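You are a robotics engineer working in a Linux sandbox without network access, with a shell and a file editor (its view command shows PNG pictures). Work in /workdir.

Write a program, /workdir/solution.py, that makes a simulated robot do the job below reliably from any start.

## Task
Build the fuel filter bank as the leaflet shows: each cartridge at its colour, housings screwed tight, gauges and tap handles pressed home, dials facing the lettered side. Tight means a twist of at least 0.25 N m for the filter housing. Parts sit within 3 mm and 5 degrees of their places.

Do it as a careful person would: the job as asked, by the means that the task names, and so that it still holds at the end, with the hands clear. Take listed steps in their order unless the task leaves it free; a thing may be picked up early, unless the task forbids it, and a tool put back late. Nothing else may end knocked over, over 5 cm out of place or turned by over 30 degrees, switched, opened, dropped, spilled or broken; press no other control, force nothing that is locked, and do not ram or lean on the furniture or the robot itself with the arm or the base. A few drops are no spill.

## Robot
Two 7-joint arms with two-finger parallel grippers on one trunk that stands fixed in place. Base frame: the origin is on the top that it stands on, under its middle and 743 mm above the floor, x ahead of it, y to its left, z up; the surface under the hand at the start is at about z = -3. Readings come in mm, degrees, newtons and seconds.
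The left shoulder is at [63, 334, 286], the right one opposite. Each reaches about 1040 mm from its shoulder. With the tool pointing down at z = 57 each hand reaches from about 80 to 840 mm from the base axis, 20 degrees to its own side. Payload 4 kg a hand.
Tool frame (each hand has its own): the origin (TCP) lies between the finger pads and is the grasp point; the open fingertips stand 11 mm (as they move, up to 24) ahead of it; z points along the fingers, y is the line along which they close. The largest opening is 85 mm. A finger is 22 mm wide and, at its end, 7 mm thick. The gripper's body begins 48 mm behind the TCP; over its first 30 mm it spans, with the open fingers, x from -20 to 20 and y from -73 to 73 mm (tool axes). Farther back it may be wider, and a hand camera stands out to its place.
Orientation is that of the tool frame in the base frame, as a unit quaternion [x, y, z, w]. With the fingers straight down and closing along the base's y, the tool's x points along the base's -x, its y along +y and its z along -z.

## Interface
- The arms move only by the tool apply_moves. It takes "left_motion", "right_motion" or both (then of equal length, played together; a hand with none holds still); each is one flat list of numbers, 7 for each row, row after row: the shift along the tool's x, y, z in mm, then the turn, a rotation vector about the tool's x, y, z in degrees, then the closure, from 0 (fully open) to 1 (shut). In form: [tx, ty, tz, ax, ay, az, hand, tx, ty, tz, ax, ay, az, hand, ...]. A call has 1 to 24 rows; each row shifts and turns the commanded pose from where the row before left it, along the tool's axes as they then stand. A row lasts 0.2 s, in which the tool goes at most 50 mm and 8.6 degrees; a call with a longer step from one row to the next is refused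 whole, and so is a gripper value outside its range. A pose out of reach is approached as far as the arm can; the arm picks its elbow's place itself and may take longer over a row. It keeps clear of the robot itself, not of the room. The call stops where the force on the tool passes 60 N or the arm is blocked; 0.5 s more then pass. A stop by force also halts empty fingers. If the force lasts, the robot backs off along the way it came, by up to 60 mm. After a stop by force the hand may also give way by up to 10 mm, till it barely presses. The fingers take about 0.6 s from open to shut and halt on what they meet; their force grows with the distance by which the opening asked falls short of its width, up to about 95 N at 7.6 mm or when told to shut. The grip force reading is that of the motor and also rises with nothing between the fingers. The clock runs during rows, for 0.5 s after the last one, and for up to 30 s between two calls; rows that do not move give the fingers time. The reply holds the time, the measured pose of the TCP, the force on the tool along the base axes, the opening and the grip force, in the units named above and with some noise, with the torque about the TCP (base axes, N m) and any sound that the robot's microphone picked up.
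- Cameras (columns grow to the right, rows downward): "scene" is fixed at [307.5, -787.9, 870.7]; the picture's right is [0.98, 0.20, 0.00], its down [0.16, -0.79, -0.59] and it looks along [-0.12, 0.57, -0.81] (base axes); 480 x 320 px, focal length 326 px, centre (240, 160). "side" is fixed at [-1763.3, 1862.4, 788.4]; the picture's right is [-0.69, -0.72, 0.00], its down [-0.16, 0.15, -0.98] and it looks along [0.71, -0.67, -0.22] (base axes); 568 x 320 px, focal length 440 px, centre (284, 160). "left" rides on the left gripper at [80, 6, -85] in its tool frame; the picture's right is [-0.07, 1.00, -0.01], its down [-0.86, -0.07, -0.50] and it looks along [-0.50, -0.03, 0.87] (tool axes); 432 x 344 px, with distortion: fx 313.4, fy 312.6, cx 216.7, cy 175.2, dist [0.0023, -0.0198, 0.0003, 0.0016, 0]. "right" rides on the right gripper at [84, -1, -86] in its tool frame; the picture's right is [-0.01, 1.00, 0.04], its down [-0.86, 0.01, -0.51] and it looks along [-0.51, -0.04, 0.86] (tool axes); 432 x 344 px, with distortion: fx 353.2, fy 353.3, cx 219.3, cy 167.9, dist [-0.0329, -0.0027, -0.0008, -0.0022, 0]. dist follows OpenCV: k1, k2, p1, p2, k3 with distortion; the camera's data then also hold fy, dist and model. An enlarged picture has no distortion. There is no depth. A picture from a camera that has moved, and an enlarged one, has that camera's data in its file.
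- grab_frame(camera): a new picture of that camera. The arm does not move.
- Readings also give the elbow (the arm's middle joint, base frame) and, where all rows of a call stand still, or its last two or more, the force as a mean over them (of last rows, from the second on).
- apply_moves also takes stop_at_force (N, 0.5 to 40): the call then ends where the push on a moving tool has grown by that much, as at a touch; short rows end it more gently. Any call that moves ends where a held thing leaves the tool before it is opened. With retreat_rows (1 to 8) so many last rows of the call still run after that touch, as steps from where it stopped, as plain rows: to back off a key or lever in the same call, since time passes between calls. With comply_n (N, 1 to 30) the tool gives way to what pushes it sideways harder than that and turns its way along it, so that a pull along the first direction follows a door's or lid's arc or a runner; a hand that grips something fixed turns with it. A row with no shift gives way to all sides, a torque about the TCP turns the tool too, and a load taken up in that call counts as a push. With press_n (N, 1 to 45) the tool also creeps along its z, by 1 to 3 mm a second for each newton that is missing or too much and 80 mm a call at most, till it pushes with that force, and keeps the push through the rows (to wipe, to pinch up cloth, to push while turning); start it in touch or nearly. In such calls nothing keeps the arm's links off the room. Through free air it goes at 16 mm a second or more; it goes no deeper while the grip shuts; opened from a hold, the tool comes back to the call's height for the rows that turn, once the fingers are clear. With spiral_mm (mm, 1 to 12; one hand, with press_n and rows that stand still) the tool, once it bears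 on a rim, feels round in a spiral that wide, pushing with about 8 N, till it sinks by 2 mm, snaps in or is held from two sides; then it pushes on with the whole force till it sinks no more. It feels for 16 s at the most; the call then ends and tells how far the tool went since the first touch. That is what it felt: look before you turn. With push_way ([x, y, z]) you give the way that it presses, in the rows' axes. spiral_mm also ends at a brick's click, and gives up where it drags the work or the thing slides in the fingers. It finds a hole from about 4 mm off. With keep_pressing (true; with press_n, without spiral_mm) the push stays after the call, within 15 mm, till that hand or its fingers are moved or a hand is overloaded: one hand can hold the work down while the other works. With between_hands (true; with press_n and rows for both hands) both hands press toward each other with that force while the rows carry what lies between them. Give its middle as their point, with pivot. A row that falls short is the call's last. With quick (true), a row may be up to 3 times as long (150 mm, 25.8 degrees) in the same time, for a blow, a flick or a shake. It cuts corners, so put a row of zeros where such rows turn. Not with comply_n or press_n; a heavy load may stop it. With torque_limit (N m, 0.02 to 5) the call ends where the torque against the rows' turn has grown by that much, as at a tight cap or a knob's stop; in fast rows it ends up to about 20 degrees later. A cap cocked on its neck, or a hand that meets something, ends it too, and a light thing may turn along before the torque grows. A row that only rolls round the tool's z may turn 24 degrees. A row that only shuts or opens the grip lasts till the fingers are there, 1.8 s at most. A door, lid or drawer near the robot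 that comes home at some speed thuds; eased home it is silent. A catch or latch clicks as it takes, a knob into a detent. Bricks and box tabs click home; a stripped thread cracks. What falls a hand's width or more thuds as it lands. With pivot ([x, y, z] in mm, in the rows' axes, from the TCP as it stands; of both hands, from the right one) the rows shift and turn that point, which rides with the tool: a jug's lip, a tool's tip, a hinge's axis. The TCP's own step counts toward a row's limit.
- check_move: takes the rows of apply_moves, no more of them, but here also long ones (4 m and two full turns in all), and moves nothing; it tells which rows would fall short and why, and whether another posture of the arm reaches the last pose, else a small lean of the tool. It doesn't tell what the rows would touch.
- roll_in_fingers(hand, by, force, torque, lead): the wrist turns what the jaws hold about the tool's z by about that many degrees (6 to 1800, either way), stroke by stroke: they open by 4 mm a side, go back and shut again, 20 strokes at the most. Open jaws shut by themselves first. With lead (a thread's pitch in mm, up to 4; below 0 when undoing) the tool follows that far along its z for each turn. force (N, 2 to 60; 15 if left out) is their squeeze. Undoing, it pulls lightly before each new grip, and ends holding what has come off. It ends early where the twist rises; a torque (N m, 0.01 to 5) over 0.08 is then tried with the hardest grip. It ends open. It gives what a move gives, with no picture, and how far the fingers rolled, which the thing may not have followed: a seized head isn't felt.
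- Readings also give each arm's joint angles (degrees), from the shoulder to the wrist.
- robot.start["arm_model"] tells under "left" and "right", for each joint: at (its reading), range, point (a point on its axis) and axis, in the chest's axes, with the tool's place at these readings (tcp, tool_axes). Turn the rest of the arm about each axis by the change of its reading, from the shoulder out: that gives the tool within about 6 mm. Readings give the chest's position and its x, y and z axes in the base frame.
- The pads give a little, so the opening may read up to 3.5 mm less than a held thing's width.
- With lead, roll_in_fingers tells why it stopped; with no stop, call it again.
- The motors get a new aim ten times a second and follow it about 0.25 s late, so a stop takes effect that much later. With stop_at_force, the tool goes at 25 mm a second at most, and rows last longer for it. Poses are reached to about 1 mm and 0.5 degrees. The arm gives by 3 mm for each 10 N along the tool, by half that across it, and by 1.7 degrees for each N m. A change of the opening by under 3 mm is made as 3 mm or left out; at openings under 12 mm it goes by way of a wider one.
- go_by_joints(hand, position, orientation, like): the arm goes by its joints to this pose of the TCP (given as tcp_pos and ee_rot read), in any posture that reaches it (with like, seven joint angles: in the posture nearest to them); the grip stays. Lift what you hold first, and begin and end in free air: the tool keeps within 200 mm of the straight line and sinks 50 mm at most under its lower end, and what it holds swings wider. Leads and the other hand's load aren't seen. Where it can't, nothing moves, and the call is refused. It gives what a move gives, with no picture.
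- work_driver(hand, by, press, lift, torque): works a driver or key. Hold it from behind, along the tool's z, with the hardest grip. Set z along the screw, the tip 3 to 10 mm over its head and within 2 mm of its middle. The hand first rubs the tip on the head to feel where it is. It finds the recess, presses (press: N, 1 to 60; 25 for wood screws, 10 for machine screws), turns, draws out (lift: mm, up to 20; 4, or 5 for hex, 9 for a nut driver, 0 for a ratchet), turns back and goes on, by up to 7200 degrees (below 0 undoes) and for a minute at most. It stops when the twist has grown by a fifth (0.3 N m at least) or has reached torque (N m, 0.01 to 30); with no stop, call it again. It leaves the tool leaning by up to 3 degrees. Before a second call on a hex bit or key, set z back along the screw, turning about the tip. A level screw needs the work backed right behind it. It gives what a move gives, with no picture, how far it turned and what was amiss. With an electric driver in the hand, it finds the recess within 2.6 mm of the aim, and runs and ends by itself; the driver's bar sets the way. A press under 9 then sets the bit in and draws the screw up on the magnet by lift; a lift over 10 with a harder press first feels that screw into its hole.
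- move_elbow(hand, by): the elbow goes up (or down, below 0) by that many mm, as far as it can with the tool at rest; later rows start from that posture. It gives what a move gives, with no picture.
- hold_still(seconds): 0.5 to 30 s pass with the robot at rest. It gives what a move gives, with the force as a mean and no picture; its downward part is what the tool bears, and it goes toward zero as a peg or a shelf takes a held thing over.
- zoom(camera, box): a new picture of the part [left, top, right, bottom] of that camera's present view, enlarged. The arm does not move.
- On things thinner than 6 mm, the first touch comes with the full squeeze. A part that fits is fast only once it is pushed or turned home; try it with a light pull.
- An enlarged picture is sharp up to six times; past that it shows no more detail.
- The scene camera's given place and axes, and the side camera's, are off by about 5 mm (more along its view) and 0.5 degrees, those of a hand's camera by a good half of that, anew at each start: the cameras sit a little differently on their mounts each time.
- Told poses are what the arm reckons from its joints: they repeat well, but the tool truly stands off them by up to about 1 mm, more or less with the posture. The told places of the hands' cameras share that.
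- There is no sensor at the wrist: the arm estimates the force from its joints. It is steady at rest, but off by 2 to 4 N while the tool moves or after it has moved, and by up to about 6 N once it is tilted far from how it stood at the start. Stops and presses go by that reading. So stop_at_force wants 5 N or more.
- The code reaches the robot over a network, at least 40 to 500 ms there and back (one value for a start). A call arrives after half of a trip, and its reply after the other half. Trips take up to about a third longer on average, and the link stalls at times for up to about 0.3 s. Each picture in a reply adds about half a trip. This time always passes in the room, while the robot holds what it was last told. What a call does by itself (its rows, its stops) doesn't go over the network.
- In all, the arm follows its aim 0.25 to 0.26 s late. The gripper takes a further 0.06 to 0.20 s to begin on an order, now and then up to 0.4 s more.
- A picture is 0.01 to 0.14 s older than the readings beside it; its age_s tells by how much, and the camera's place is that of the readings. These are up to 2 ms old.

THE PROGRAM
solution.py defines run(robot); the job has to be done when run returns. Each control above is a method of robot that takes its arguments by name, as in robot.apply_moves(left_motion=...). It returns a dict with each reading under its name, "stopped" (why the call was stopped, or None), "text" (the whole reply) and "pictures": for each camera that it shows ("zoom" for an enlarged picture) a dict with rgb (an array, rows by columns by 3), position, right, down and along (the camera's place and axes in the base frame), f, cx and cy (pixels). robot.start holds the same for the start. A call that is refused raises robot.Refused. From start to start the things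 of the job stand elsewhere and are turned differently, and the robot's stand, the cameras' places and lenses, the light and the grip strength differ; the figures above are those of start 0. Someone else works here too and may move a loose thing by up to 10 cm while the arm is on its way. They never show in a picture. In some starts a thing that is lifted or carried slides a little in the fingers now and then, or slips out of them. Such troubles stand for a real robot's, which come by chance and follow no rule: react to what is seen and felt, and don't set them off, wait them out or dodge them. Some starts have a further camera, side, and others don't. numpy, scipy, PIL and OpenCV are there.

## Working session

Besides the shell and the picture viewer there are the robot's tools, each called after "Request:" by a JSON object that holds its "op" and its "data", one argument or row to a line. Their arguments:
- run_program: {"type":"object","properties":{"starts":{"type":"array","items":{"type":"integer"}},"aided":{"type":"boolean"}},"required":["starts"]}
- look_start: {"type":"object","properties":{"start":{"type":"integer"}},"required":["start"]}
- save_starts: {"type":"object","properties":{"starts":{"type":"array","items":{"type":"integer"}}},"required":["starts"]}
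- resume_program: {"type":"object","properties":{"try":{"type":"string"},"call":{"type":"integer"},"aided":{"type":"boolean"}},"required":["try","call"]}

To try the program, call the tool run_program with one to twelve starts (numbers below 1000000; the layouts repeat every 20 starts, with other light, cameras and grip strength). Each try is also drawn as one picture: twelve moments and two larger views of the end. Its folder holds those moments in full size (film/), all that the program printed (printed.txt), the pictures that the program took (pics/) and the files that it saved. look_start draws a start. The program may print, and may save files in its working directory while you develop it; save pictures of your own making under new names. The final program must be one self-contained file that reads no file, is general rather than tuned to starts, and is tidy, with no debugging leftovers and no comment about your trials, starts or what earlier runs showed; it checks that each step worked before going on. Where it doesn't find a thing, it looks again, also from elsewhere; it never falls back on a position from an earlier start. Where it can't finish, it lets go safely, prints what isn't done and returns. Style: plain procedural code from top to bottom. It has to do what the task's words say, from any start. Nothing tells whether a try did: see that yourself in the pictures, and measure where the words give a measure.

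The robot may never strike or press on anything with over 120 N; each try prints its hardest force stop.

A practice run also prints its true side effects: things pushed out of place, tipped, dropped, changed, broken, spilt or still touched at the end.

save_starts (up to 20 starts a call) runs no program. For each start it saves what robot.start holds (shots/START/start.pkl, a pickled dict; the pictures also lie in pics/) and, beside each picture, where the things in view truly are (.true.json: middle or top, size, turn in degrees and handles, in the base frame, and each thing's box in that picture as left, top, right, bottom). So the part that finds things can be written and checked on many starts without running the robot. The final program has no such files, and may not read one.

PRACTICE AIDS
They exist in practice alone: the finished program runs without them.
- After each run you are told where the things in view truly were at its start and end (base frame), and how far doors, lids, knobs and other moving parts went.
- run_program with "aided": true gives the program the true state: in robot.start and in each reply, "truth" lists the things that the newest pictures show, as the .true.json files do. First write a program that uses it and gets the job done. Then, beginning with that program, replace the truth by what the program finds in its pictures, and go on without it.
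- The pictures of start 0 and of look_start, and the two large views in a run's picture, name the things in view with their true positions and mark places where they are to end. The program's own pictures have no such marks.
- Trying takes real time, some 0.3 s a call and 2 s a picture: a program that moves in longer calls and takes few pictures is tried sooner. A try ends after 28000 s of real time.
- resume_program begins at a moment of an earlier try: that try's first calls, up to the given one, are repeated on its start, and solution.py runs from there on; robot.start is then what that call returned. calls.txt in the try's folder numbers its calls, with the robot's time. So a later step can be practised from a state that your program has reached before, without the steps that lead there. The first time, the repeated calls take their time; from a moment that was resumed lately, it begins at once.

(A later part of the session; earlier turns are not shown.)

```bash
cd /workdir && cat src/p4a_scan.py src/p4b_find.py
```

```text
# ---------------------------------------------------------------- searching pictures for shapes

# Ranges of log(red / green), log(blue / green) and log brightness, all measured against the bench's grey.
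PAINTS = {
    "red": ((0.5, 3), (-0.75, 0.3), (-9, 9)),
    "yellow": ((0.0, 0.42), (-3, -0.55), (-9, 9)),
    "blue": ((-2, -0.08), (0.22, 3), (-9, 9)),
    "green": ((-3, -0.33), (-2, 0.1), (-9, 9)),
    "moss": ((-0.5, -0.06), (-0.35, 0.06), (-9, 9)),
    "amber": ((0.03, 0.4), (-0.5, -0.05), (-9, 9)),
    "brass": ((0.08, 0.9), (-3, -0.4), (-9, 9)),
    "wood": ((0.1, 0.9), (-1.2, -0.12), (-9, 9)),
    "white": ((-0.1, 0.2), (-0.22, 0.15), (0.08, 9)),
    "paper": ((0.02, 0.35), (-0.3, 0.06), (-0.3, 9)),
    "steel": ((-0.1, 0.25), (-0.25, 0.15), (-9, 9)),
    "dark": ((-0.15, 0.4), (-0.45, 0.25), (-9, -0.08)),
    "black": ((-0.3, 0.4), (-0.4, 0.3), (-9, -0.8)),
}
DIRECTIONS = 8


def tint_of(view):
    red, green, blue = np.log(cv2.GaussianBlur(view["rgb"].astype(np.float32), (0, 0), 0.8) + 8).transpose(2, 0, 1)
    return np.dstack([red - green, blue - green, green])


def learn_grey(views):
    """Takes the commonest colour in each camera's views as the bench's grey."""
    for hand in {view["hand"] for view in views}:
        tints = np.vstack([tint_of(view)[:200:5, ::5, :2].reshape(-1, 2) for view in views if view["hand"] == hand])
        grey = np.median(tints, axis=0)
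        W["grey"][hand] = np.median(tints[norm(tints - grey) < 0.12], axis=0)


def prepare(view, screens=()):
    """Adds maps to a view: what the robot and the screens leave seen, where each paint is, and edges by their direction."""
    hidden = np.pad(np.zeros(view["size"][::-1] - 2, np.uint8), 1, constant_values=1)
    for solid in screens_in(view, STAND + list(screens)):
        local = skin([solid])
        uv = pixels(view, local[local[:, 2] > 10])
        if len(uv) > 2:
            cv2.fillConvexPoly(hidden, cv2.convexHull(uv.astype(np.int32)), 1)
    view["seen"] = cv2.dilate(hidden, np.ones((7, 7))) == 0
    tint = tint_of(view) - np.r_[W["grey"][view["hand"]], 0]
    grey = view["seen"] & (norm(tint[..., :2]) < 0.08)
    tint[..., 2] -= np.median(tint[grey, 2] if grey.mean() > 0.05 else tint[..., 2])
    view["paints"] = np.array([((tint > low) & (tint < high)).all(-1) for low, high in map(np.transpose, PAINTS.values())])
    dx, dy = view["slopes"]
    edges = []
    for angle in np.arange(DIRECTIONS, dtype=np.float32) * np.float32(np.pi / DIRECTIONS):
        across, along = norm(dx * np.cos(angle) + dy * np.sin(angle)), norm(dx * np.sin(angle) - dy * np.cos(angle))
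        strength = np.maximum(across - along, 0) ** 2
        edges.append(strength / (strength + 16) * view["seen"])
    view["edges"] = [np.array([cv2.dilate(layer, np.ones((size, size))) for layer in edges]) for size in (1, 3, 5)]
    return view


def tally(view, maps, layers, points):
    """The mean of the maps' layers at those points of each set that are seen, and the share that is seen."""
    u, v = np.moveaxis(np.clip(project(view, points) + 0.5, 0, view["size"] - 1).astype(int), -1, 0)
    seen = view["seen"][v, u]
    return (maps[layers, v, u] * seen).sum(-1) / np.maximum(seen.sum(-1), 1), seen.mean(-1)


def paint_match(view, probes, pose, spots=np.zeros((1, 3))):
    layers = [list(PAINTS).index(paint) for paint, _ in probes]
    return tally(view, view["paints"], layers, apply(pose, [point for _, point in probes]) + spots[:, None])


def edge_match(view, shape, pose, spots=np.zeros((1, 3)), slack=0, count=200):
    boundless = dict(view, centre=np.array([5000, 5000]), size=np.array([10000, 10000]))
    points, normals = outline(shape, inv(eye_of(view)) @ pose, boundless, [])
    if not len(points):
        return np.zeros(len(spots)), np.zeros(len(spots))
    chosen = np.linspace(0, len(points) - 1, min(count, len(points))).astype(int)
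    layers = np.rint(heading(normals[chosen].T) * DIRECTIONS / 180).astype(int) % DIRECTIONS
    return tally(view, view["edges"][slack], layers, apply(pose, points[chosen]) + spots[:, None])


def spots_under(view, uv, heights):
    """Where the rays through these pixels come down to these heights."""
    eye = eye_of(view)
    rays = np.column_stack([(uv - view["centre"]) / view["f"], np.ones(len(uv))]) @ eye[:3, :3].T
    return eye[:3, 3] + rays * ((heights - eye[2, 3]) / np.minimum(rays[:, 2], -0.05))[:, None]


def scan(view, shape, probes, rests, spots):
    """Tries the shape in each resting pose at each spot. Returns the best (score, pose) of each cell and rest."""
    found = []
    for rest in rests:
        paint, seen = paint_match(view, probes, rest, spots)
        good = (paint >= 0.6) & (seen >= 0.6)
        paint, near = paint[good], spots[good]
        cells = np.floor(near[:, :2] / 90) @ (1, 1000)
        for inside in (cells == number for number in np.unique(cells)):
            middle = near[inside].mean(0)
            edge, seen = edge_match(view, shape, shift(*middle) @ rest, near[inside] - middle, 1, 48)
            scores = edge * (1 + paint[inside]) / 2 * (seen >= 0.75)
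            for _ in range(3):
                best = np.argmax(scores)
                if scores[best] > 0.3:
                    found.append((scores[best], shift(*near[inside][best]) @ rest))
                    scores[norm(near[inside] - near[inside][best]) < 15] = 0
    return found


def pooled(matches):
    """The mean of (match, share seen) pairs from several views, by what each has seen."""
    return sum(match * seen for match, seen in matches) / (0.1 + sum(seen for _, seen in matches))


def likeness(views, shape, probes, pose):
    """How well edges and colours agree with the shape at this pose, from 0 to 1, over the views that show it."""
    pairs = [(edge_match(view, shape, pose), paint_match(view, probes, pose)) for view in views]
    return float(np.sum(pooled([(edge * paint, seen * probed) for (edge, seen), (paint, probed) in pairs])))


def grid(xs, ys, z):
    return np.array(list(itertools.product(xs, ys, [z])), float)


def floor_under(points):
    """The height of the bench, the tray or the bank under each point."""
    heights = np.full(np.shape(points)[:-1], W["bench"])
    for solid in W["floors"]:
        over = distance(solid, points * (1, 1, 0) + solid["pose"][:3, 3] * UP) < 0
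        heights = np.where(over, np.maximum(heights, solid["pose"][2, 3] + solid["half"][2]), heights)
    return heights


# ---------------------------------------------------------------- finding the bank, the tray and the leaflet

FINE = (8, 5, 3, 2, 2)


def showing(views, shape, pose, share):
    return [view for view in views if edge_match(view, shape, pose)[1][0] > share]


def slide_to_fit(views, shape, pose, spread):
    """Fits the place, the heading and the scale of a thing that stands level."""
    def moved(values):
        return pose @ shift(*values[:3]) @ turn(z=values[3]) @ magnify(1 + values[4])

    terms = [(shape, view, lambda values, eye=inv(eye_of(view)): eye @ moved(values), screens_in(view, STAND))
             for view in showing(views, shape, pose, 0.1)]
    return moved(fit(terms, spread, FINE)[0])


def find_fixture(name, views, plates, shape, probes, rests, spots, spread):
    """The pose and scale of a large thing: searched for by its paint and its plates, then fitted with its shape."""
    found = []
    for rest in rests:
        ahead = spots
        for probe in (probes[::3], probes):
            ahead = ahead[pooled([paint_match(view, probe, rest, ahead) for view in views]) > 0.4]
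        if len(ahead):
            middle = np.median(ahead, axis=0)
            scores = pooled([edge_match(view, plates, shift(*middle) @ rest, ahead - middle, 2, 60) for view in views])
            scores *= 1 + pooled([paint_match(view, probes, rest, ahead) for view in views])
            found.append((scores.max(), shift(*ahead[np.argmax(scores)]) @ rest))
    poses = [slide_to_fit(views, shape, pose, spread) for _, pose in sorted(found, key=lambda item: -item[0])[:6]]
    scores = [likeness(views, shape, probes, pose) for pose in poses]
    log(name, np.round(scores, 2), [np.round(p[:2, 3]) for p in poses])
    require(max(scores, default=0) > 0.25, f"the {name} is not seen")
    pose = slide_to_fit(views, shape, poses[np.argmax(scores)], spread)
    scale = norm(pose[:3, 0])
    log(name, "scale", scale, pose[:3, 3], heading(pose[:3, 0]))
    return pose @ magnify(1 / scale), scale


def find_bank(views):
    probes = [("brass", at[:3, 3] + (side, 0, 9)) for at in TAPS + SOCKETS for side in (-7, 7)]
    rests = [turn(z=spin) @ magnify(scale) @ shift(z=BANK_HEIGHT)
             for spin in range(-117, -62, 3) for scale in np.arange(0.9, 1.24, 0.04)]
    spots = grid(range(140, 440, 5), range(-480, 481, 5), W["bench"])
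    W["bank"], W["scale"] = find_fixture("bank", views, BANK_PLATES, BANK_EDGES, probes, rests, spots, (5, 5, 6, 2, 0.04))


def pad_term(view, error):
    """A term for fit() that lays the open pads on a view; error(parameters) is how the camera sits off its place."""
    mount = np.mean(W["mounts"][view["hand"]], axis=0)
    return pad_edges(), view, lambda values: inv(error(values)) @ mount, []


def calibrate_on_pads(whole, enlarged):
    """A first measure of how a camera sits, from its views of its own finger pads."""
    spread = (2, 2, 3, 0.1, 0.1, 0.3)
    tries = [fit([pad_term(whole, six)], spread, (10,) + FINE, (x, y, 0, 0, 0, 0))
             for x in (-3, 0, 3) for y in (-3, 0, 3)]
    guess = max(tries, key=lambda result: result[1])[0]
    values, shares = fit([pad_term(view, six) for view in enlarged], spread, FINE, guess)
    log("pads", np.round(values, 2), np.round(shares, 2), np.round([t[1][0] for t in tries], 2))
    W["lens_error"][whole["hand"]] = six(values)


def calibrate(views, pad_views):
    """Fits the bank's pose and scale and how each camera sits, to views of the bank and of the finger pads."""
    bank = W["bank"] @ magnify(W["scale"])
    errors = {"left": lambda values: six(values[7:13]), "right": lambda values: six(values[13:19])}

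    def bank_at(values):
        return bank @ six(values) @ magnify(1 + values[6])

    terms = [(BANK_EDGES, view, lambda values, v=view: inv(v["told"] @ errors[v["hand"]](values)) @ bank_at(values),
              screens_in(view, STAND)) for view in showing(views, BANK_EDGES, bank, 0.25)]
    terms += [pad_term(view, errors[view["hand"]]) for view in pad_views]
    guess = np.concatenate([np.zeros(7)] + [np.r_[e[:3, 3], turn_of(e)] for e in map(W["lens_error"].get, HANDS)])
    spread = (5, 5, 8, 0.05, 0.05, 2, 0.04) + (2, 2, 3, 0.3, 0.3, 0.3) * 2
    values, shares = fit(terms, spread, (8, 8) + FINE, guess)
    note("calibrate", terms, values, shares)
    require(np.median(shares) > 0.55, "the bank is not clearly seen")
    W["lens_error"] = {hand: errors[hand](values) for hand in HANDS}
    W["scale"] = norm(bank_at(values)[:3, 0])
    W["bank"] = bank_at(values) @ magnify(1 / W["scale"])
    W["bench"] = W["bank"][2, 3] - BANK_HEIGHT * W["scale"]
    W["shapes"] = {kind: scaled(shape, W["scale"]) for kind, shape in SHAPES.items()}


def surroundings(right, left):
    """Walls for the arms to keep inside of: behind the bench and at its two ends."""
    return [block((930, 0, 500), (100, 1500, 900))] + [block((300, y, 500), (900, 100, 900))
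                                                       for y in (right - 100, left + 100)]


def find_fixtures(views):
    """Finds the tray and the leaflet, and lists the flat tops on which parts may lie."""
    scale, bench, middle = W["scale"], W["bench"], W["bank"][1, 3]
    wood = [("wood", (x, y, 0)) for x in (-90, 0, 90) for y in (-50, 60)]
    rests = [turn(z=spin) @ magnify(scale) @ shift(z=TRAY_HEIGHT) for spin in range(-135, -44, 3)]
    spots = grid(range(110, 560, 4), middle + np.arange(-640, 640, 4), bench)
    pose, size = find_fixture("tray", views, TRAY[:1], TRAY[:6], wood, rests, spots, (5, 5, 0.01, 2, 0.01))
    W["tray"] = placed(scaled(TRAY, size), pose)
    margin = [("paper", apply(LEAFLET[0]["pose"], (x, -137, 0))) for x in range(-180, 181, 72)]
    rests = [turn(z=spin) @ magnify(size) for spin in range(-112, -67, 2) for size in (0.94, 1, 1.06, 1.12)]
    spots = grid(range(400, 640, 4), middle + np.arange(-240, 240, 5), bench)
    pose, size = find_fixture("leaflet", views, LEAFLET[:1], LEAFLET[:1], margin, rests, spots, (5, 5, 0.01, 2, 0.03))
    W["leaflet"] = placed(scaled(LEAFLET, size), pose)
    bank = placed(scaled(BANK, scale), W["bank"])
    W["floors"] = [solid for solid in bank + W["tray"] if solid["half"][:2].min() > 30]


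# ---------------------------------------------------------------- finding the parts

PART_LIST = {("ring", None): 3, ("tube", None): 3, ("cartridge", "yellow"): 1, ("cartridge", "red"): 1,
             ("cartridge", "blue"): 1, ("plug", None): 3, ("housing", None): 3, ("handle", "red"): 1,
             ("handle", "green"): 1, ("gauge", None): 2}

# The ways in which each kind can rest on a flat top: its turn about x and y, and the turn about the vertical
# after which it looks the same again. The rare ones come of a fall.
USUAL_RESTS = {"ring": [(0, 0, 1)], "tube": [(0, 0, 1)], "cartridge": [(0, 0, 1)], "plug": [(0, 0, 1)],
               "housing": [(0, 0, 1), (90, 0, 360)], "handle": [(0, 0, 180), (180, 0, 180), (90, 0, 360)],
               "gauge": [(90, 0, 360)]}
RARE_RESTS = {"ring": [], "tube": [(90, 0, 180)], "cartridge": [(90, 0, 180)],
              "plug": [(180, 0, 1), (45, 0, 360), (131.5, 0, 360)], "housing": [(180, 0, 1)], "handle": [(0, 46, 360)],
              "gauge": [(-90, 0, 360), (0, 69, 360), (0, 0, 180)]}


def height_of(kind):
    return corners_of(W["shapes"][kind])[:, 2].max()


def middle_of(part):
    return apply(part["pose"], (0, 0, height_of(part["kind"]) / 2))


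def sort_of(thing):
    return thing["kind"], thing["colour"]


def swapped(part):
    """The part's pose with its ends swapped."""
    return part["pose"] @ shift(z=height_of(part["kind"])) @ turn(x=180)


def resting_poses(kind, rare):
    """For each way of resting, the poses with the part's middle at the origin, and the height of that middle."""
    for x, y, period in USUAL_RESTS[kind] + RARE_RESTS[kind] * rare:
        pose = turn(x, y) @ shift(z=-height_of(kind) / 2)
        step = 15 if kind in ("plug", "handle") else 7.5
        yield ([turn(z=spin) @ pose for spin in np.arange(0, period, step)],
               -corners_of(placed(W["shapes"][kind], pose))[:, 2].min())


def probes_of(kind, colour, pose):
    """Points of a part, and the paint that is seen in their direction."""
    def circle(paint, z, radius):
        return [(paint, apply(turn(z=spin), (radius, 0, z))) for spin in range(0, 360, 90)]

    def along_top(paint, heights):
        return [(paint, apply(shift(z=z) @ turn(z=spin), 23 * pose[2, :3])) for z in heights for spin in (-25, 25)]

    upright, face_up = abs(pose[2, 2]) > 0.9, pose[2, 1] < -0.7
    probes = {"ring": circle("dark", 2.5, 22.2),
              "tube": (circle("black", 65, 1.5) if upright else circle("steel", 20, 3)) + circle("steel", 55, 7),
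              "cartridge": circle(colour, 12, 11.5) + circle(colour, 60, 11.5),
              "plug": circle("white", 13, 11) + circle("white", 18, 2),
              "housing": (circle("amber", 98, 11) + circle("amber", 50, 20) + circle("moss", 82, 23.5) if upright else
                          along_top("moss", (3, 12, 82, 88)) + along_top("amber", (20, 50, 95))),
              "handle": circle(colour, 6, 3) + [(colour, (x, 0, 19)) for x in (-17, -8, 8, 17)],
              "gauge": [("brass", (0, 0, z)) for z in (3, 7, 11, 15)] + circle("steel" if face_up else "dark", 42, 7)}
    return [(paint, np.array(point) * W["scale"]) for paint, point in probes[kind]]


def beside(part):
    """The solids round a part that rise above its foot."""
    centre, foot = middle_of(part), corners_of(shape_of(part))[:, 2].min()
    return [solid for solid in obstacles(but=part)
            if distance(solid, centre) < 350 and corners_of([solid])[:, 2].max() > foot + 1.5]


def refine(part, views, spread, reaches, start=None):
    """The pose near the part's, or near start, that fits the views best, and how well it fits the last of them."""
    start, centre = part["pose"] if start is None else start, middle_of(part)
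    others = beside(part)
    terms = [(W["shapes"][part["kind"]], view,
              lambda values, eye=inv(eye_of(view)): eye @ nudge(start, values, centre),
              screens_in(view, others)) for view in views]
    values, shares = fit(terms, spread, reaches)
    note("refine", terms, values, shares) if len(reaches) > 5 else 0
    return nudge(start, values, centre), shares[-1]


def busy_pixels(view, paint, size):
    """Pixels with this paint and with edges of most directions within size pixels of them."""
    window = np.ones((size // 2 | 1,) * 2)
    maps = [view["paints"][list(PAINTS).index(paint)] & view["seen"], *(view["edges"][0] > 0.6)]
    near = [cv2.dilate(layer[::2, ::2].astype(np.uint8), window) for layer in maps]
    return 2 * np.argwhere((near[0] > 0) & (sum(near[1:]) > 4) & view["seen"][::2, ::2])[:, ::-1]


def overlap(part, solids):
    """How deep the part would stick in these solids."""
    axis = apply(part["pose"], np.linspace(0, height_of(part["kind"]), 9)[:, None] * UP)
    return -clearance(np.vstack([skin(shape_of(part)), axis]), solids, 0.0)


def candidates(kind, colour, views, rare=False, near=None, within=1e4):
    """Parts of this sort that the views may show, each with a score."""
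    shape, found = W["shapes"][kind], []
    for view in views:
        size = int(1.2 * max(height_of(kind), 50) * view["f"] / eye_of(view)[2, 3])
        uv = busy_pixels(view, probes_of(kind, colour, np.eye(4))[0][0], size)
        for rests, height in resting_poses(kind, rare):
            floors = floor_under(spots_under(view, uv, W["bench"] + height + 5))
            if kind == "ring":
                floors += RAIL_HEIGHT * W["scale"] * (np.abs(floors - W["bench"] - TRAY_HEIGHT * W["scale"]) < 2)
            spots = spots_under(view, uv, floors + height)
            spots = spots if near is None else spots[norm(spots - near) < within]
            found += scan(view, shape, probes_of(kind, colour, rests[0]), rests, spots)
    parts, tried = [], []
    for _, pose in sorted(found, key=lambda item: -item[0]):
        part = {"kind": kind, "colour": colour, "pose": pose, "done": False, "tried": []}
        rivals = [other for other in tried if norm(middle_of(other) - middle_of(part)) < 14]
        if len(rivals) > 3 or any(norm(turn_of(inv(other["pose"]) @ pose)) < 25 for other in rivals):
            continue
        tried.append(dict(part))
        if overlap(part, W["fixtures"]) > 7.5:
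            continue
        seeing = [view for view in views if in_picture(view, project(view, middle_of(part)))]
        seeing = showing(seeing, shape, pose, 0.6)
        options = [(refine(part, seeing, spread, (4, 3, 2, 2))[0], handicap)
                   for spread, handicap in (((3, 3, 0.3, 0.3, 0.3, 6), 0), ((3, 3, 5, 6, 6, 6), 0.04))]
        scores = [likeness(seeing, shape, probes_of(kind, colour, p), p) - handicap for p, handicap in options]
        parts.append(dict(part, pose=options[np.argmax(scores)][0], score=max(scores)))
        if len(parts) >= 2 + 6 * rare + 5 * PART_LIST[kind, colour]:
            break
    return parts
```

```bash
cd /workdir && cat src/p4c_survey.py src/p7_job.py; cat dev/e7.py dev/mk.sh dev/lg.sh dev/log.py dev/sub.py
```

```text
# ---------------------------------------------------------------- looking the bench over

# Till the bench has been looked over, the arms stay above all that may stand on it.
UNSEEN = [block((500, 0, 60), (400, 1000, 70)), block((750, 0, 130), (250, 1000, 140))]

# For each sweep over the bench: the rows that the cameras aim at, and from how far.
SWEEPS = [((490, 330, 170), 440), ((560, 410, 260, 120), 380), ((650, 450, 290, 40), 480)]


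def view_of(target, away, hands=None, points=None, **angles):
    """A list with one view of the target, from the first free hand that gets there; empty if none does."""
    for hand in hands or (HANDS if target[1] >= 0 else HANDS[::-1]):
        if not W["held"][hand] and aim_camera(hand, np.array(target, float), away, **angles):
            return [look(hand, points)]
    return []


def sweep(xs, ys, away):
    return [view for y in ys for x in xs for view in view_of((x, y, W["bench"]), away)]


def look_at_pads(hand):
    return [look(hand, apply(tool(hand), corners_of([pad])), 5) for pad in pad_edges()[::2]]


def read_labels():
    """The colours of the labels under the three stations, from IN to OUT."""
    pose = W["bank"] @ magnify(W["scale"])
    patch = [(x, -43.5, z) for x in range(-27, 28, 3) for z in range(-24, -10, 3)]
    seen = dict.fromkeys(itertools.product(range(3), ("yellow", "red", "blue")), 0.0)
    for bearing in (180, 140, 220):
        for view in view_of(apply(pose, (0, -43.5, -17)), 380, points=corners_of(placed(BANK, pose)),
                            leans=(30, 22), bearings=(bearing, bearing - 20, bearing + 20)):
            prepare(view)
            for station, colour in seen:
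                match = paint_match(view, [(colour, point) for point in patch], pose @ STATIONS[station])[0][0]
                seen[station, colour] = max(seen[station, colour], match)
        orders = sorted((sum(seen[label] for label in enumerate(order)), order)
                        for order in itertools.permutations(("yellow", "red", "blue")))
        log("labels", orders[-2:])
        if orders[-1][0] > orders[-2][0] + 0.3:
            return orders[-1][1]
    raise Setback("the bank's labels cannot be read")


def survey_fixtures(views, xs, away):
    """Finds the bank and what stands round it, and measures the cameras. Adds the views that it takes to the list."""
    views += sweep(xs, (-260, 260, 0), away)
    learn_grey(views)
    find_bank([prepare(view) for view in views])
    middle = W["bank"][1, 3]
    W["fixtures"] = UNSEEN + surroundings(middle - 820, middle + 820)
    for side in (-1, 1):
        end = side * middle + 520
        views += sweep(xs, side * np.linspace(260, end, 1 + max(0, int(np.ceil((end - 290) / 260))))[1:], away)
    pad_views = []
    for hand, spin in itertools.product(HANDS, (90, 270)):
        views += view_of(W["bank"][:3, 3], away - 90, [hand], spins=(spin - 30, spin, spin + 30))
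        pad_views += look_at_pads(hand)
    learn_grey(views)
    calibrate([prepare(view) for view in views], pad_views)
    find_fixtures(views)
    W["labels"] = read_labels()


def confirm(part, views):
    """Corrects a loose part's pose by close views. Tells whether the last of them shows the part."""
    starts = [part["pose"]]
    lying = abs(part["pose"][2, 2]) < 0.995
    if part["kind"] == "housing" and lying:
        starts.append(swapped(part))
    level, spin = (3, 4) if lying else (0.7, 4) if part["kind"] in SEAT_TURNS else (0.3, 0.01)
    results = []
    for pose in starts:
        for view in views:
            reach = int(np.clip(4 * view["f"] / norm(eye_of(view)[:3, 3] - middle_of(part)), 8, 20))
            pose, share = refine(part, [view], (3, 3, 0.7, level, level, spin), (reach, 12) + FINE, pose)
        results.append((share, pose))
    share, pose = max(results, key=lambda result: result[0])
    log("confirm", part["kind"], np.round(middle_of(part)), [round(r[0], 2) for r in results])
    if share > 0.5:
        part["pose"] = pose
    return share > 0.5


def inspect(part):
    """Takes a close look at a part, from a second side if need be. Tells whether it is there."""
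    for bearings in ((90, 135, 45, 180), (270, 225, 315, 0)):
        views = view_of(middle_of(part), 320, points=corners_of(shape_of(part)), leans=(22, 12), bearings=bearings)
        if views and confirm(part, views):
            return True
    return False


def loose_parts(seat=None):
    """The parts that lie about; given a seat, those that would fit it."""
    return [part for part in W["parts"] if not part["done"] and all(part is not held for held in W["held"].values())
            and (not seat or sort_of(part) == sort_of(seat))]


def forget(part):
    W["lost_at"].append(middle_of(part))
    W["parts"] = [other for other in W["parts"] if other is not part]


def vanished(views, but=None):
    """The loose parts that are not where they were, though these views would show them."""
    gone = []
    for part in loose_parts():
        shape, shares = W["shapes"][part["kind"]], []
        for view in showing(views, shape, part["pose"], 0.9):
            pose = inv(eye_of(view)) @ part["pose"]
            free, whole = (len(outline(shape, pose, view, s)[0]) for s in (screens_in(view, beside(part)), []))
            if free > 0.75 * whole:
                shares.append(refine(part, [view], (1.5, 1.5, 0.3, 0.3, 0.3, 2), (5, 3, 2))[1])
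        if shares:
            log("still", part["kind"], np.round(middle_of(part)), np.round(shares, 2))
        if max(shares, default=1) < 0.45 and part is not but:
            gone.append(part)
    return gone


def missing_sorts():
    return [sort for sort, count in PART_LIST.items() if sum(sort_of(part) == sort for part in W["parts"]) < count]


def take_stock(views, rare, near=None, within=1e4):
    """Brings the list of parts up to date by these views. What is not plain in them is looked at closely."""
    views = [prepare(view, W["leaflet"]) for view in views]
    for part in vanished(views):
        forget(part)
    found = [part for sort in missing_sorts() for part in candidates(*sort, views, rare, near, within)]
    doubts = 0
    for part in sorted(found, key=lambda candidate: -candidate["score"]):
        taken = any(norm(middle_of(other) - middle_of(part)) < 12 for other in W["parts"])
        if sort_of(part) not in missing_sorts() or taken or overlap(part, obstacles()) > 5:
            continue
        log("candidate", sort_of(part), np.round(middle_of(part)), round(part["score"], 2))
        if part["score"] > 0.66 or part["score"] > 0.3 and doubts < 4 and inspect(part):
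            W["parts"].append(part)
        else:
            doubts += 1


def search():
    """Looks for the parts that are missing: round the spot where one got lost, then all over the bench."""
    for x, y, _ in W["lost_at"][:4]:
        if missing_sorts():
            spot, views = np.array([x, y, W["bench"]]), []
            for spin in (90, 270):
                views += view_of(spot, 360, spins=range(spin - 60, spin + 61, 30))
            take_stock(views, True, spot, 260)
    for xs, away in SWEEPS[1:] + SWEEPS[:1]:
        if missing_sorts():
            take_stock(sweep(xs, W["bank"][1, 3] + np.linspace(-560, 560, 6), away), rare=True)
    W["lost_at"] = []


def survey():
    """Finds the bank, the tray, the leaflet and the parts."""
    for hand in HANDS:
        set_opening(hand, FULL_OPENING)
        calibrate_on_pads(look(hand), look_at_pads(hand))
    arms = corners_of([solid for hand in HANDS for solid in arm_shape(hand, joints(hand))])[:, 1]
    W["fixtures"] = UNSEEN + surroundings(min(-520, arms.min() - 45), max(520, arms.max() + 45))
    views = []
    for xs, away in SWEEPS:
        try:
            survey_fixtures(views, xs, away)
            break
        except Setback as trouble:
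            print(f"Looking again: {trouble}.")
    else:
        raise Setback("the bank, the tray and the leaflet were not all found")
    middle = W["bank"][1, 3]
    W["fixtures"] = (placed(scaled(BANK, W["scale"]), W["bank"]) + W["tray"] + W["leaflet"]
                     + surroundings(middle - 820, middle + 820))
    take_stock(views, rare=False)
    search()


# ---------------------------------------------------------------- the job

def list_seats():
    """The seats in the leaflet's order. Mouths are the heights above the seat at which the part's foot enters something."""
    scale, top = W["scale"], BOSS_HEIGHT + 65.5

    def seat(kind, at, height, mouths, colour=None):
        return {"kind": kind, "colour": colour, "part": None, "mouths": [(mouth - height) * scale for mouth in mouths],
                "let_go": mouths[0] * scale - 5 if kind == "ring" else 0.0,
                "pose": W["bank"] @ shift(*at[:2, 3] * scale, height * scale)}

    return ([seat("ring", at, 0, [33]) for at in STATIONS]
            + [seat("tube", at, BOSS_HEIGHT, [33]) for at in STATIONS]
            + [seat("cartridge", at, BOSS_HEIGHT, [top], colour) for at, colour in zip(STATIONS, W["labels"])]
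            + [seat("plug", at, top - 11.2, [top]) for at in STATIONS]
            + [seat("housing", at, 3.6, [top + 4, BOSS_HEIGHT]) for at in STATIONS]
            + [seat("handle", at, TAP_HEIGHT, [22.8], colour) for at, colour in zip(TAPS, ("red", "green"))]
            + [seat("gauge", at, SOCKET_HEIGHT - 13.1, [SOCKET_HEIGHT]) for at in SOCKETS])


def free_hands():
    """Puts down what a hand still holds, and notes where a part has slipped out."""
    for hand in HANDS:
        part = W["held"][hand]
        if part:
            pause()
            if is_holding(hand):
                put_down(hand)
                continue
            part["pose"] = held_pose(hand)
            W["held"][hand] = None
            if part["seat"] and norm((part["pose"] - part["seat"]["pose"])[:2, 3]) < 8:
                leave_on_seat(part)
            else:
                forget(part)


def best_pick(parts, seat):
    for part in parts:
        part["seat"] = seat
    return min(filter(None, map(pick_plan, parts)), key=lambda plan: plan["cost"], default=None)


def rearrange(wanted):
    """Moves a wanted part, or else the nearest part that crowds one, to free bench."""
    def nearness(part):
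        return min(norm(middle_of(part) - middle_of(other)) for other in wanted)

    for part in sorted(loose_parts(), key=nearness):
        plan = nearness(part) < 150 and best_pick([part], None)
        if plan:
            pick_up(plan, wary=False)
            return put_down(plan["hand"])


def fill(seat):
    """Fits a part to a seat, trying anew after a setback. Tells whether it did."""
    for attempt in range(8):
        try:
            free_hands()
            if not seat["part"]:
                if W["lost_at"] or not loose_parts(seat):
                    search()
                if not loose_parts(seat):
                    print(f"No {seat['kind']} is to be found.")
                    return False
                plan = best_pick(loose_parts(seat), seat)
                if not plan:
                    rearrange(loose_parts(seat))
                    continue
                log("PLAN", sort_of(seat), plan["hand"], round(plan["cost"]), np.round(middle_of(plan["part"])), {k: round(v, 1) for k, v in plan["hold"].items() if k != "pose"})
                pick_up(plan, wary=attempt < 2)
                if not plan["hold"]["top"]:
                    hand_over(plan["hand"])
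                insert(plan["hand"] if plan["hold"]["top"] else OTHER[plan["hand"]])
            secure(seat["part"])
            return True
        except Setback as trouble:
            print(f"Setback with a {seat['kind']}: {trouble}.")
    return False


def stand_clear():
    """Frees the hands and draws both arms back from the work."""
    try:
        free_hands()
        for hand in HANDS:
            any(travel(hand, np.r_[first, TUCKED[1:6], joints(hand)[6]]) for first in (0, 30, -30))
    except Setback as trouble:
        print(f"The hands could not be drawn back: {trouble}.")


def begin(robot):
    W.update(robot=robot, now=robot.start, bench=-3.0, scale=1.0, shapes=SHAPES, parts=[], lost_at=[], fixtures=[],
             held=dict.fromkeys(HANDS), closure=dict.fromkeys(HANDS, 1.0), grey={},
             lens_error=dict.fromkeys(HANDS, np.eye(4)), mounts={hand: [] for hand in HANDS})
    W["aim"] = {hand: tool(hand) for hand in HANDS}


def run(robot):
    begin(robot)
    try:
        survey()
    except Setback as trouble:
        print(f"Nothing is fitted: {trouble}.")
        return
    seats = list_seats()
    while seats and fill(seats[0]):
        seats.pop(0)
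    stand_clear()
    names = [" ".join(filter(None, sort_of(seat)[::-1])) for seat in seats]
    print(f"Not done: {', '.join(names)}." if seats else "The filter bank is built.")
_fill=fill; _run=run
def fill(seat):
    W['k']=W.get('k',-1)+1; print('SEAT',W['k'],sort_of(seat),'wall',round(time.time()-T0)); checkpoint(str(W['k'])); return _fill(seat)
def run(robot):
    global T0; T0=time.time()
    if os.path.exists('/workdir/dev/resume.txt') and robot.start['t']>1:
        d,k=open('/workdir/dev/resume.txt').read().split()
        W.update(L(f'/workdir/runs/{d}/ck_{k}.pkl')); st=L(f'/workdir/runs/{d}/start.pkl'); pickle.dump(st,open('start.pkl','wb'))
        W.update(robot=robot,now={**st,**robot.start},k=int(k)-1); robot.start=st
        seats=list_seats()[int(k):]
        while seats and fill(seats[0]): seats.pop(0)
        stand_clear(); print('LEFT',len(seats))
    else:
        pickle.dump({k:v for k,v in robot.start.items()},open('start.pkl','wb')); _run(robot)
    _print(''.join(l for l in open('log.txt') if l.startswith(('Setback','Not','The','No ','Look','LEFT'))), 'wall',round(time.time()-T0))
#!/bin/bash
# mk.sh exp.py [fake]: builds solution.py from src + dev add-ons + experiment
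cd /workdir
if [ "$2" = fake ]; then mkdir -p /tmp/f; (echo FAKE=1; cat src/p*.py dev/dbg.py dev/log.py dev/fake.py dev/seed0.py $1; echo 'run(Fake(0))') > /tmp/f/t.py; cd /tmp/f; python3 t.py
else cat src/p*.py dev/dbg.py dev/log.py dev/seed0.py $1 > solution.py; fi
#!/bin/bash
# lg.sh run [seat regex] : compact log without plain moves
sed -e 's/STOP stopped in row \([0-9]*\).*force on the tool changed.*/STOPF \1/' -e 's/ M\[[^]]*\]//' -e 's/np.float64//g; s/array//g; s/  */ /g' /workdir/runs/$1/log.txt | grep -v -P '^ #\d+ (?!.*(STOP |heard|roll_))' 
# ---- dev logging
if not globals().get('FAKE'):
    _logf=open('log.txt','w'); _print=print
    def print(*a,**k): _print(*a,file=_logf,flush=True)
_call=call; W['n']=0
def call(control,**a):
    t=time.time()
    try: r=_call(control,**a)
    except Exception as e:
        print('   REFUSED',control,e); raise
    W['n']+=1
    if control not in('zoom','grab_frame','check_move'):
        h=a.get('hand') or ('left' if 'left_motion' in a else 'right' if 'right_motion' in a else W.get('lasth','left')); W['lasth']=h
        ex=' | '.join(l for l in r['text'].split('\n') if not l.startswith(('t:','left_','right_','chest','left joints','right joints')))
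        o={k:v for k,v in a.items() if k not in('left_motion','right_motion','hand','position','orientation','like')}
        print(f"   #{W['n']} t{r['t']} {control[:5]} {h[0]} {o or ''} p{r[h+'_tcp_pos']} F{r[h+'_ft_force']} M{r[h+'_ft_torque']} w{r[h+'_gripper_width']} g{r[h+'_grasp_force']}",('STOP '+r['stopped']) if r['stopped'] else '',ex,flush=True)
    return r
_look=look
def look(hand,*a,**k):
    v=_look(hand,*a,**k); v['n']=W['n']
    os.makedirs('views',exist_ok=True)
    pickle.dump({**{k:x for k,x in v.items() if k!='slopes'},'tool':tool(hand),'opening':opening(hand)},open(f"views/{W['n']:04d}.pkl",'wb'))
    return v
def note(what,terms,values,shares):
    print('  FIT',what,np.round(values,2),np.round(shares,2))
    os.makedirs('fits',exist_ok=True); W['nf']=W.get('nf',0)+1
    s,v,wh,sc=terms[-1]
    Image.fromarray(draw(v,[(s,wh(values),sc)],1,f"{W['n']} {what} {shares[-1]:.2f}")).save(f"fits/{W['n']:04d}_{W['nf']%1000:03d}_{what.replace(' ','')}.png")
def checkpoint(name):
    pickle.dump({k:v for k,v in W.items() if k not in('robot','now')},open(f'ck_{name}.pkl','wb')); print('CHECKPOINT',name,'call',W['n'])
def truth(kind=''):
    r=call('grab_frame',camera='scene')
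    for t in r.get('truth',[]):
        if kind in t['name']: print('  TRUE',t['name'],t['centre'],apply(inv(W['bank']),t['centre']),t['yaw'],t['tilt'],t['foot_top_z'])
def log(*a): print('  LOG',*a)
def sub(f,*pairs):
    s=open(f).read()
    for a,b in zip(pairs[::2],pairs[1::2]):
        assert s.count(a)==1,(s.count(a),a)
        s=s.replace(a,b)
    open(f,'w').write(s)
```

```bash
cd /workdir && bash dev/lg.sh 015_start20 | grep -v "LOG still\|FIT refine" | sed -n '/SEAT 0/,$p' | head -80; ls runs/015_start20 runs/015_start20/film; cat dev/env.py dev/dbg.py | head -80
```

```text
SEAT 0 ('ring', None) wall 259
CHECKPOINT 0 call 107
 LOG PLAN ('ring', None) left 21 [ 207. -330. 16.] {'width': (7.0), 'open': (13.0), 'tilt': 0, 'spin': 270, 'top': 1}
 LOG confirm ring [ 207. -330. 16.] [0.99]
 FIT in hand [-0.43 -0.38 0.32 -0.16 -0.21 0.04] [0.9 0.9]
 FIT in hand [-0.02 0.03 0.06 -0.21 -0.21 0. ] [0.96 0.96]
 FIT seat [ 0.09 -0.14 -0.06] [0.91]
 LOG lowered ring [ 0.3 0.3 28.5]
 LOG on seat ring [ 1. 0.3 -0.6] [-0. 0. -0.1] 0.96
SEAT 1 ('ring', None) wall 300
CHECKPOINT 1 call 135
 LOG PLAN ('ring', None) right 63 [ 203. -475. 16.] {'width': (7.0), 'open': (13.0), 'tilt': -12, 'spin': 210, 'top': 1}
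 LOG confirm ring [ 203. -475. 16.] [1.0]
 FIT in hand [ 2.51 -0.7 -0.58 0.37 1. 0.18] [0.92 0.92]
 FIT in hand [-0.03 -0.21 0.55 0.2 0.21 -0.15] [0.98 0.98]
 FIT seat [0.31 0.11 0.07] [0.82]
 LOG lowered ring [ 0.4 -0.3 28. ]
 LOG on seat ring [-0.3 -0.2 1. ] [-0.1 0.2 0. ] 0.69
SEAT 2 ('ring', None) wall 355
CHECKPOINT 2 call 163
 LOG PLAN ('ring', None) left 63 [ 207. -399. 16.] {'width': (7.0), 'open': (13.0), 'tilt': -12, 'spin': 300, 'top': 1}
 LOG confirm ring [ 207. -399. 16.] [1.0]
 #177 t390.8 apply l p[200.5, -379.3, 40.5] F[-2.9, 0.3, 0.2] w2.0 g0.9 STOP stopped in row 1 (left hand): the held thing left the tool; the commanded pose is now the measured one stopped in row 1 (left hand): the held thing left the tool; the commanded pose is now the measured one
Setback with a ring: the left hand missed the ring.
 LOG PLAN ('ring', None) left 64 [ 206. -399. 16.] {'width': (7.0), 'open': (13.0), 'tilt': -12, 'spin': 300, 'top': 1}
 LOG confirm ring [ 206. -399. 16.] [0.22]
Setback with a ring: a part is no longer where it was.
 LOG candidate ('ring', None) [ 219. -395. 12.] 0.88
 LOG confirm gauge [ 306. -328. 15.] [0.9]
Setback with a ring: a part lies otherwise than it seemed.
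Not done: ring, tube, tube, tube, yellow cartridge, red cartridge, blue cartridge, plug, plug, plug, housing, housing, housing, red handle, green handle, gauge, gauge.
runs/015_start20:
calls.txt
ck_0.pkl
ck_1.pkl
ck_2.pkl
film
film.png
fits
log.txt
pics
printed.txt
solution.py
start.pkl
views

runs/015_start20/film:
00_0s.png
01_31s.png
02_50s.png
03_82s.png
04_100s.png
05_134s.png
06_156s.png
07_251s.png
08_294s.png
09_345s.png
10_405s.png
11_457s.png
import glob
for f in sorted(glob.glob('/workdir/src/p*.py'))+['/workdir/dev/dbg.py']: exec(compile(open(f).read(),f,'exec'))
def note(*a): pass
def loadview(f):
    v=L(f); tone = cv2.GaussianBlur(20 * np.sqrt(v['rgb'].astype(np.float32) + 10), (0, 0), 0.9)
    v['slopes']=[cv2.Sobel(tone, cv2.CV_32F, *d) / 8 for d in ((1, 0), (0, 1))]; v['size']=np.array(v['rgb'].shape[1::-1]); return v
class Rb: pass
def loadrun(r):
    d=glob.glob(f'/workdir/runs/{r}')[0]; robot=Rb(); robot.start=L(d+'/start.pkl'); W.clear()
    W.update(robot=robot,now=robot.start,bench=-3.,held={h:None for h in HANDS},closure={h:0. for h in HANDS},lens_error={h:np.eye(4) for h in HANDS},shapes=SHAPES,scale=1.,parts=[],fixtures=[])
    V=[loadview(f) for f in sorted(glob.glob(d+'/views/*.pkl'))]
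    W['mounts']={h:[inv(v['told'])@v['tool'] for v in V if v['hand']==h] for h in HANDS}
    return V
def log(*a): print('  LOG',*a) if os.environ.get('V') else None
import pickle, json, sys, os, time
from PIL import Image
np.set_printoptions(precision=2,suppress=True,linewidth=200)
def L(f): return pickle.load(open(f,'rb'))
def draw(view,items,sc=1,label=''):
    im=cv2.resize(view['rgb'],None,fx=sc,fy=sc,interpolation=cv2.INTER_CUBIC)
    for k,(shape,pose,screens) in enumerate(items):
        p,n=outline(shape,pose,view,screens)
        for u in pixels(view,apply(pose,p)):
            x,y=np.round((u+.5)*sc-.5).astype(int); im[y,x]=[(0,255,0),(255,0,255),(0,255,255)][k%3]
    if label: cv2.putText(im,label,(2,12),0,.42,(255,255,0))
    return im
def sheet(ims,cols,name):
    h=max(i.shape[0] for i in ims); w=max(i.shape[1] for i in ims)
    A=np.zeros((h*((len(ims)+cols-1)//cols),w*cols,3),np.uint8)
    for k,i in enumerate(ims): A[k//cols*h:k//cols*h+i.shape[0],k%cols*w:k%cols*w+i.shape[1]]=i
    Image.fromarray(A).save(name)
def shapefit(terms,spread,reaches,guess=None):
    """terms: (shape_fn(values), view, where(values), screens); shape may vary with the values"""
    from scipy.spatial import cKDTree
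    spread=np.asarray(spread,float); values=np.zeros(len(spread)) if guess is None else np.array(guess,float)
    for reach in reaches:
        SL,M,Wt,sh=[],[],[],[]; cache={}
        for fn,view,where,screens in terms:
            if fn not in cache: cache[fn]=[corners_of(fn(values+st)) for st in np.vstack([0*spread,np.diag(spread)*1e-3])]
            CS=cache[fn]
            pose=where(values); shape=fn(values); pts,nr=outline(shape,pose,view,screens)
            if len(pts)<8: sh.append(0); continue
            # express each point by two corners of a hull side
            A=[];B=[];o=0
            for s in shape:
                uv=pixels(view,apply(pose@s['pose'],s['corners'])); f=cv2.convexHull(uv.astype('f'),returnPoints=False)[:,0]
                A+=list(f+o);B+=list(np.roll(f,-1)+o);o+=len(uv)
            A=np.array(A);B=np.array(B);C=CS[0];d=C[B]-C[A]
            t=np.clip(((pts[:,None]-C[A])*d).sum(-1)/((d*d).sum(-1)+1e-9),0,1)
            k=norm(C[A]+t[...,None]*d-pts[:,None]).argmin(1); t=t[np.arange(len(k)),k][:,None]; a,b=A[k],B[k]
            uv=pixels(view,apply(pose,pts)); miss,w=nearest_edges(view,uv,nr,reach)
            f=lambda C,v: pixels(view,apply(where(v),C[a]*(1-t)+C[b]*t))
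            u0=f(C,values)
            SL.append(np.array([((f(C2,values+st)-u0)*nr).sum(-1) for C2,st in zip(CS[1:],np.diag(spread)*1e-3)]).T*1e3); M.append(miss); Wt.append(w)
            sh.append((round(float(np.mean((w>.25)&(abs(miss)<1.5))),2),round(float(np.median(abs(miss[w>.25]))),2)))
        sl,miss,w=np.vstack(SL),np.concatenate(M),np.concatenate(Wt); ch=0*spread
        for _ in range(6):
            tr=.2*w/(1+((miss-sl@ch)/(.25*reach))**2); ch=np.linalg.solve((sl.T*tr)@sl+np.eye(len(spread)),(sl.T*tr)@miss-values/spread)
        values=values+ch*spread
    return values,sh
def six(v): return shift(*v[:3])@turn(*v[3:6])
def toolpose(r,h):
    T=shift(*r[h+'_tcp_pos']); T[:3,:3]=Rotation.from_quat(r[h+'_ee_rot']).as_matrix(); return T
```

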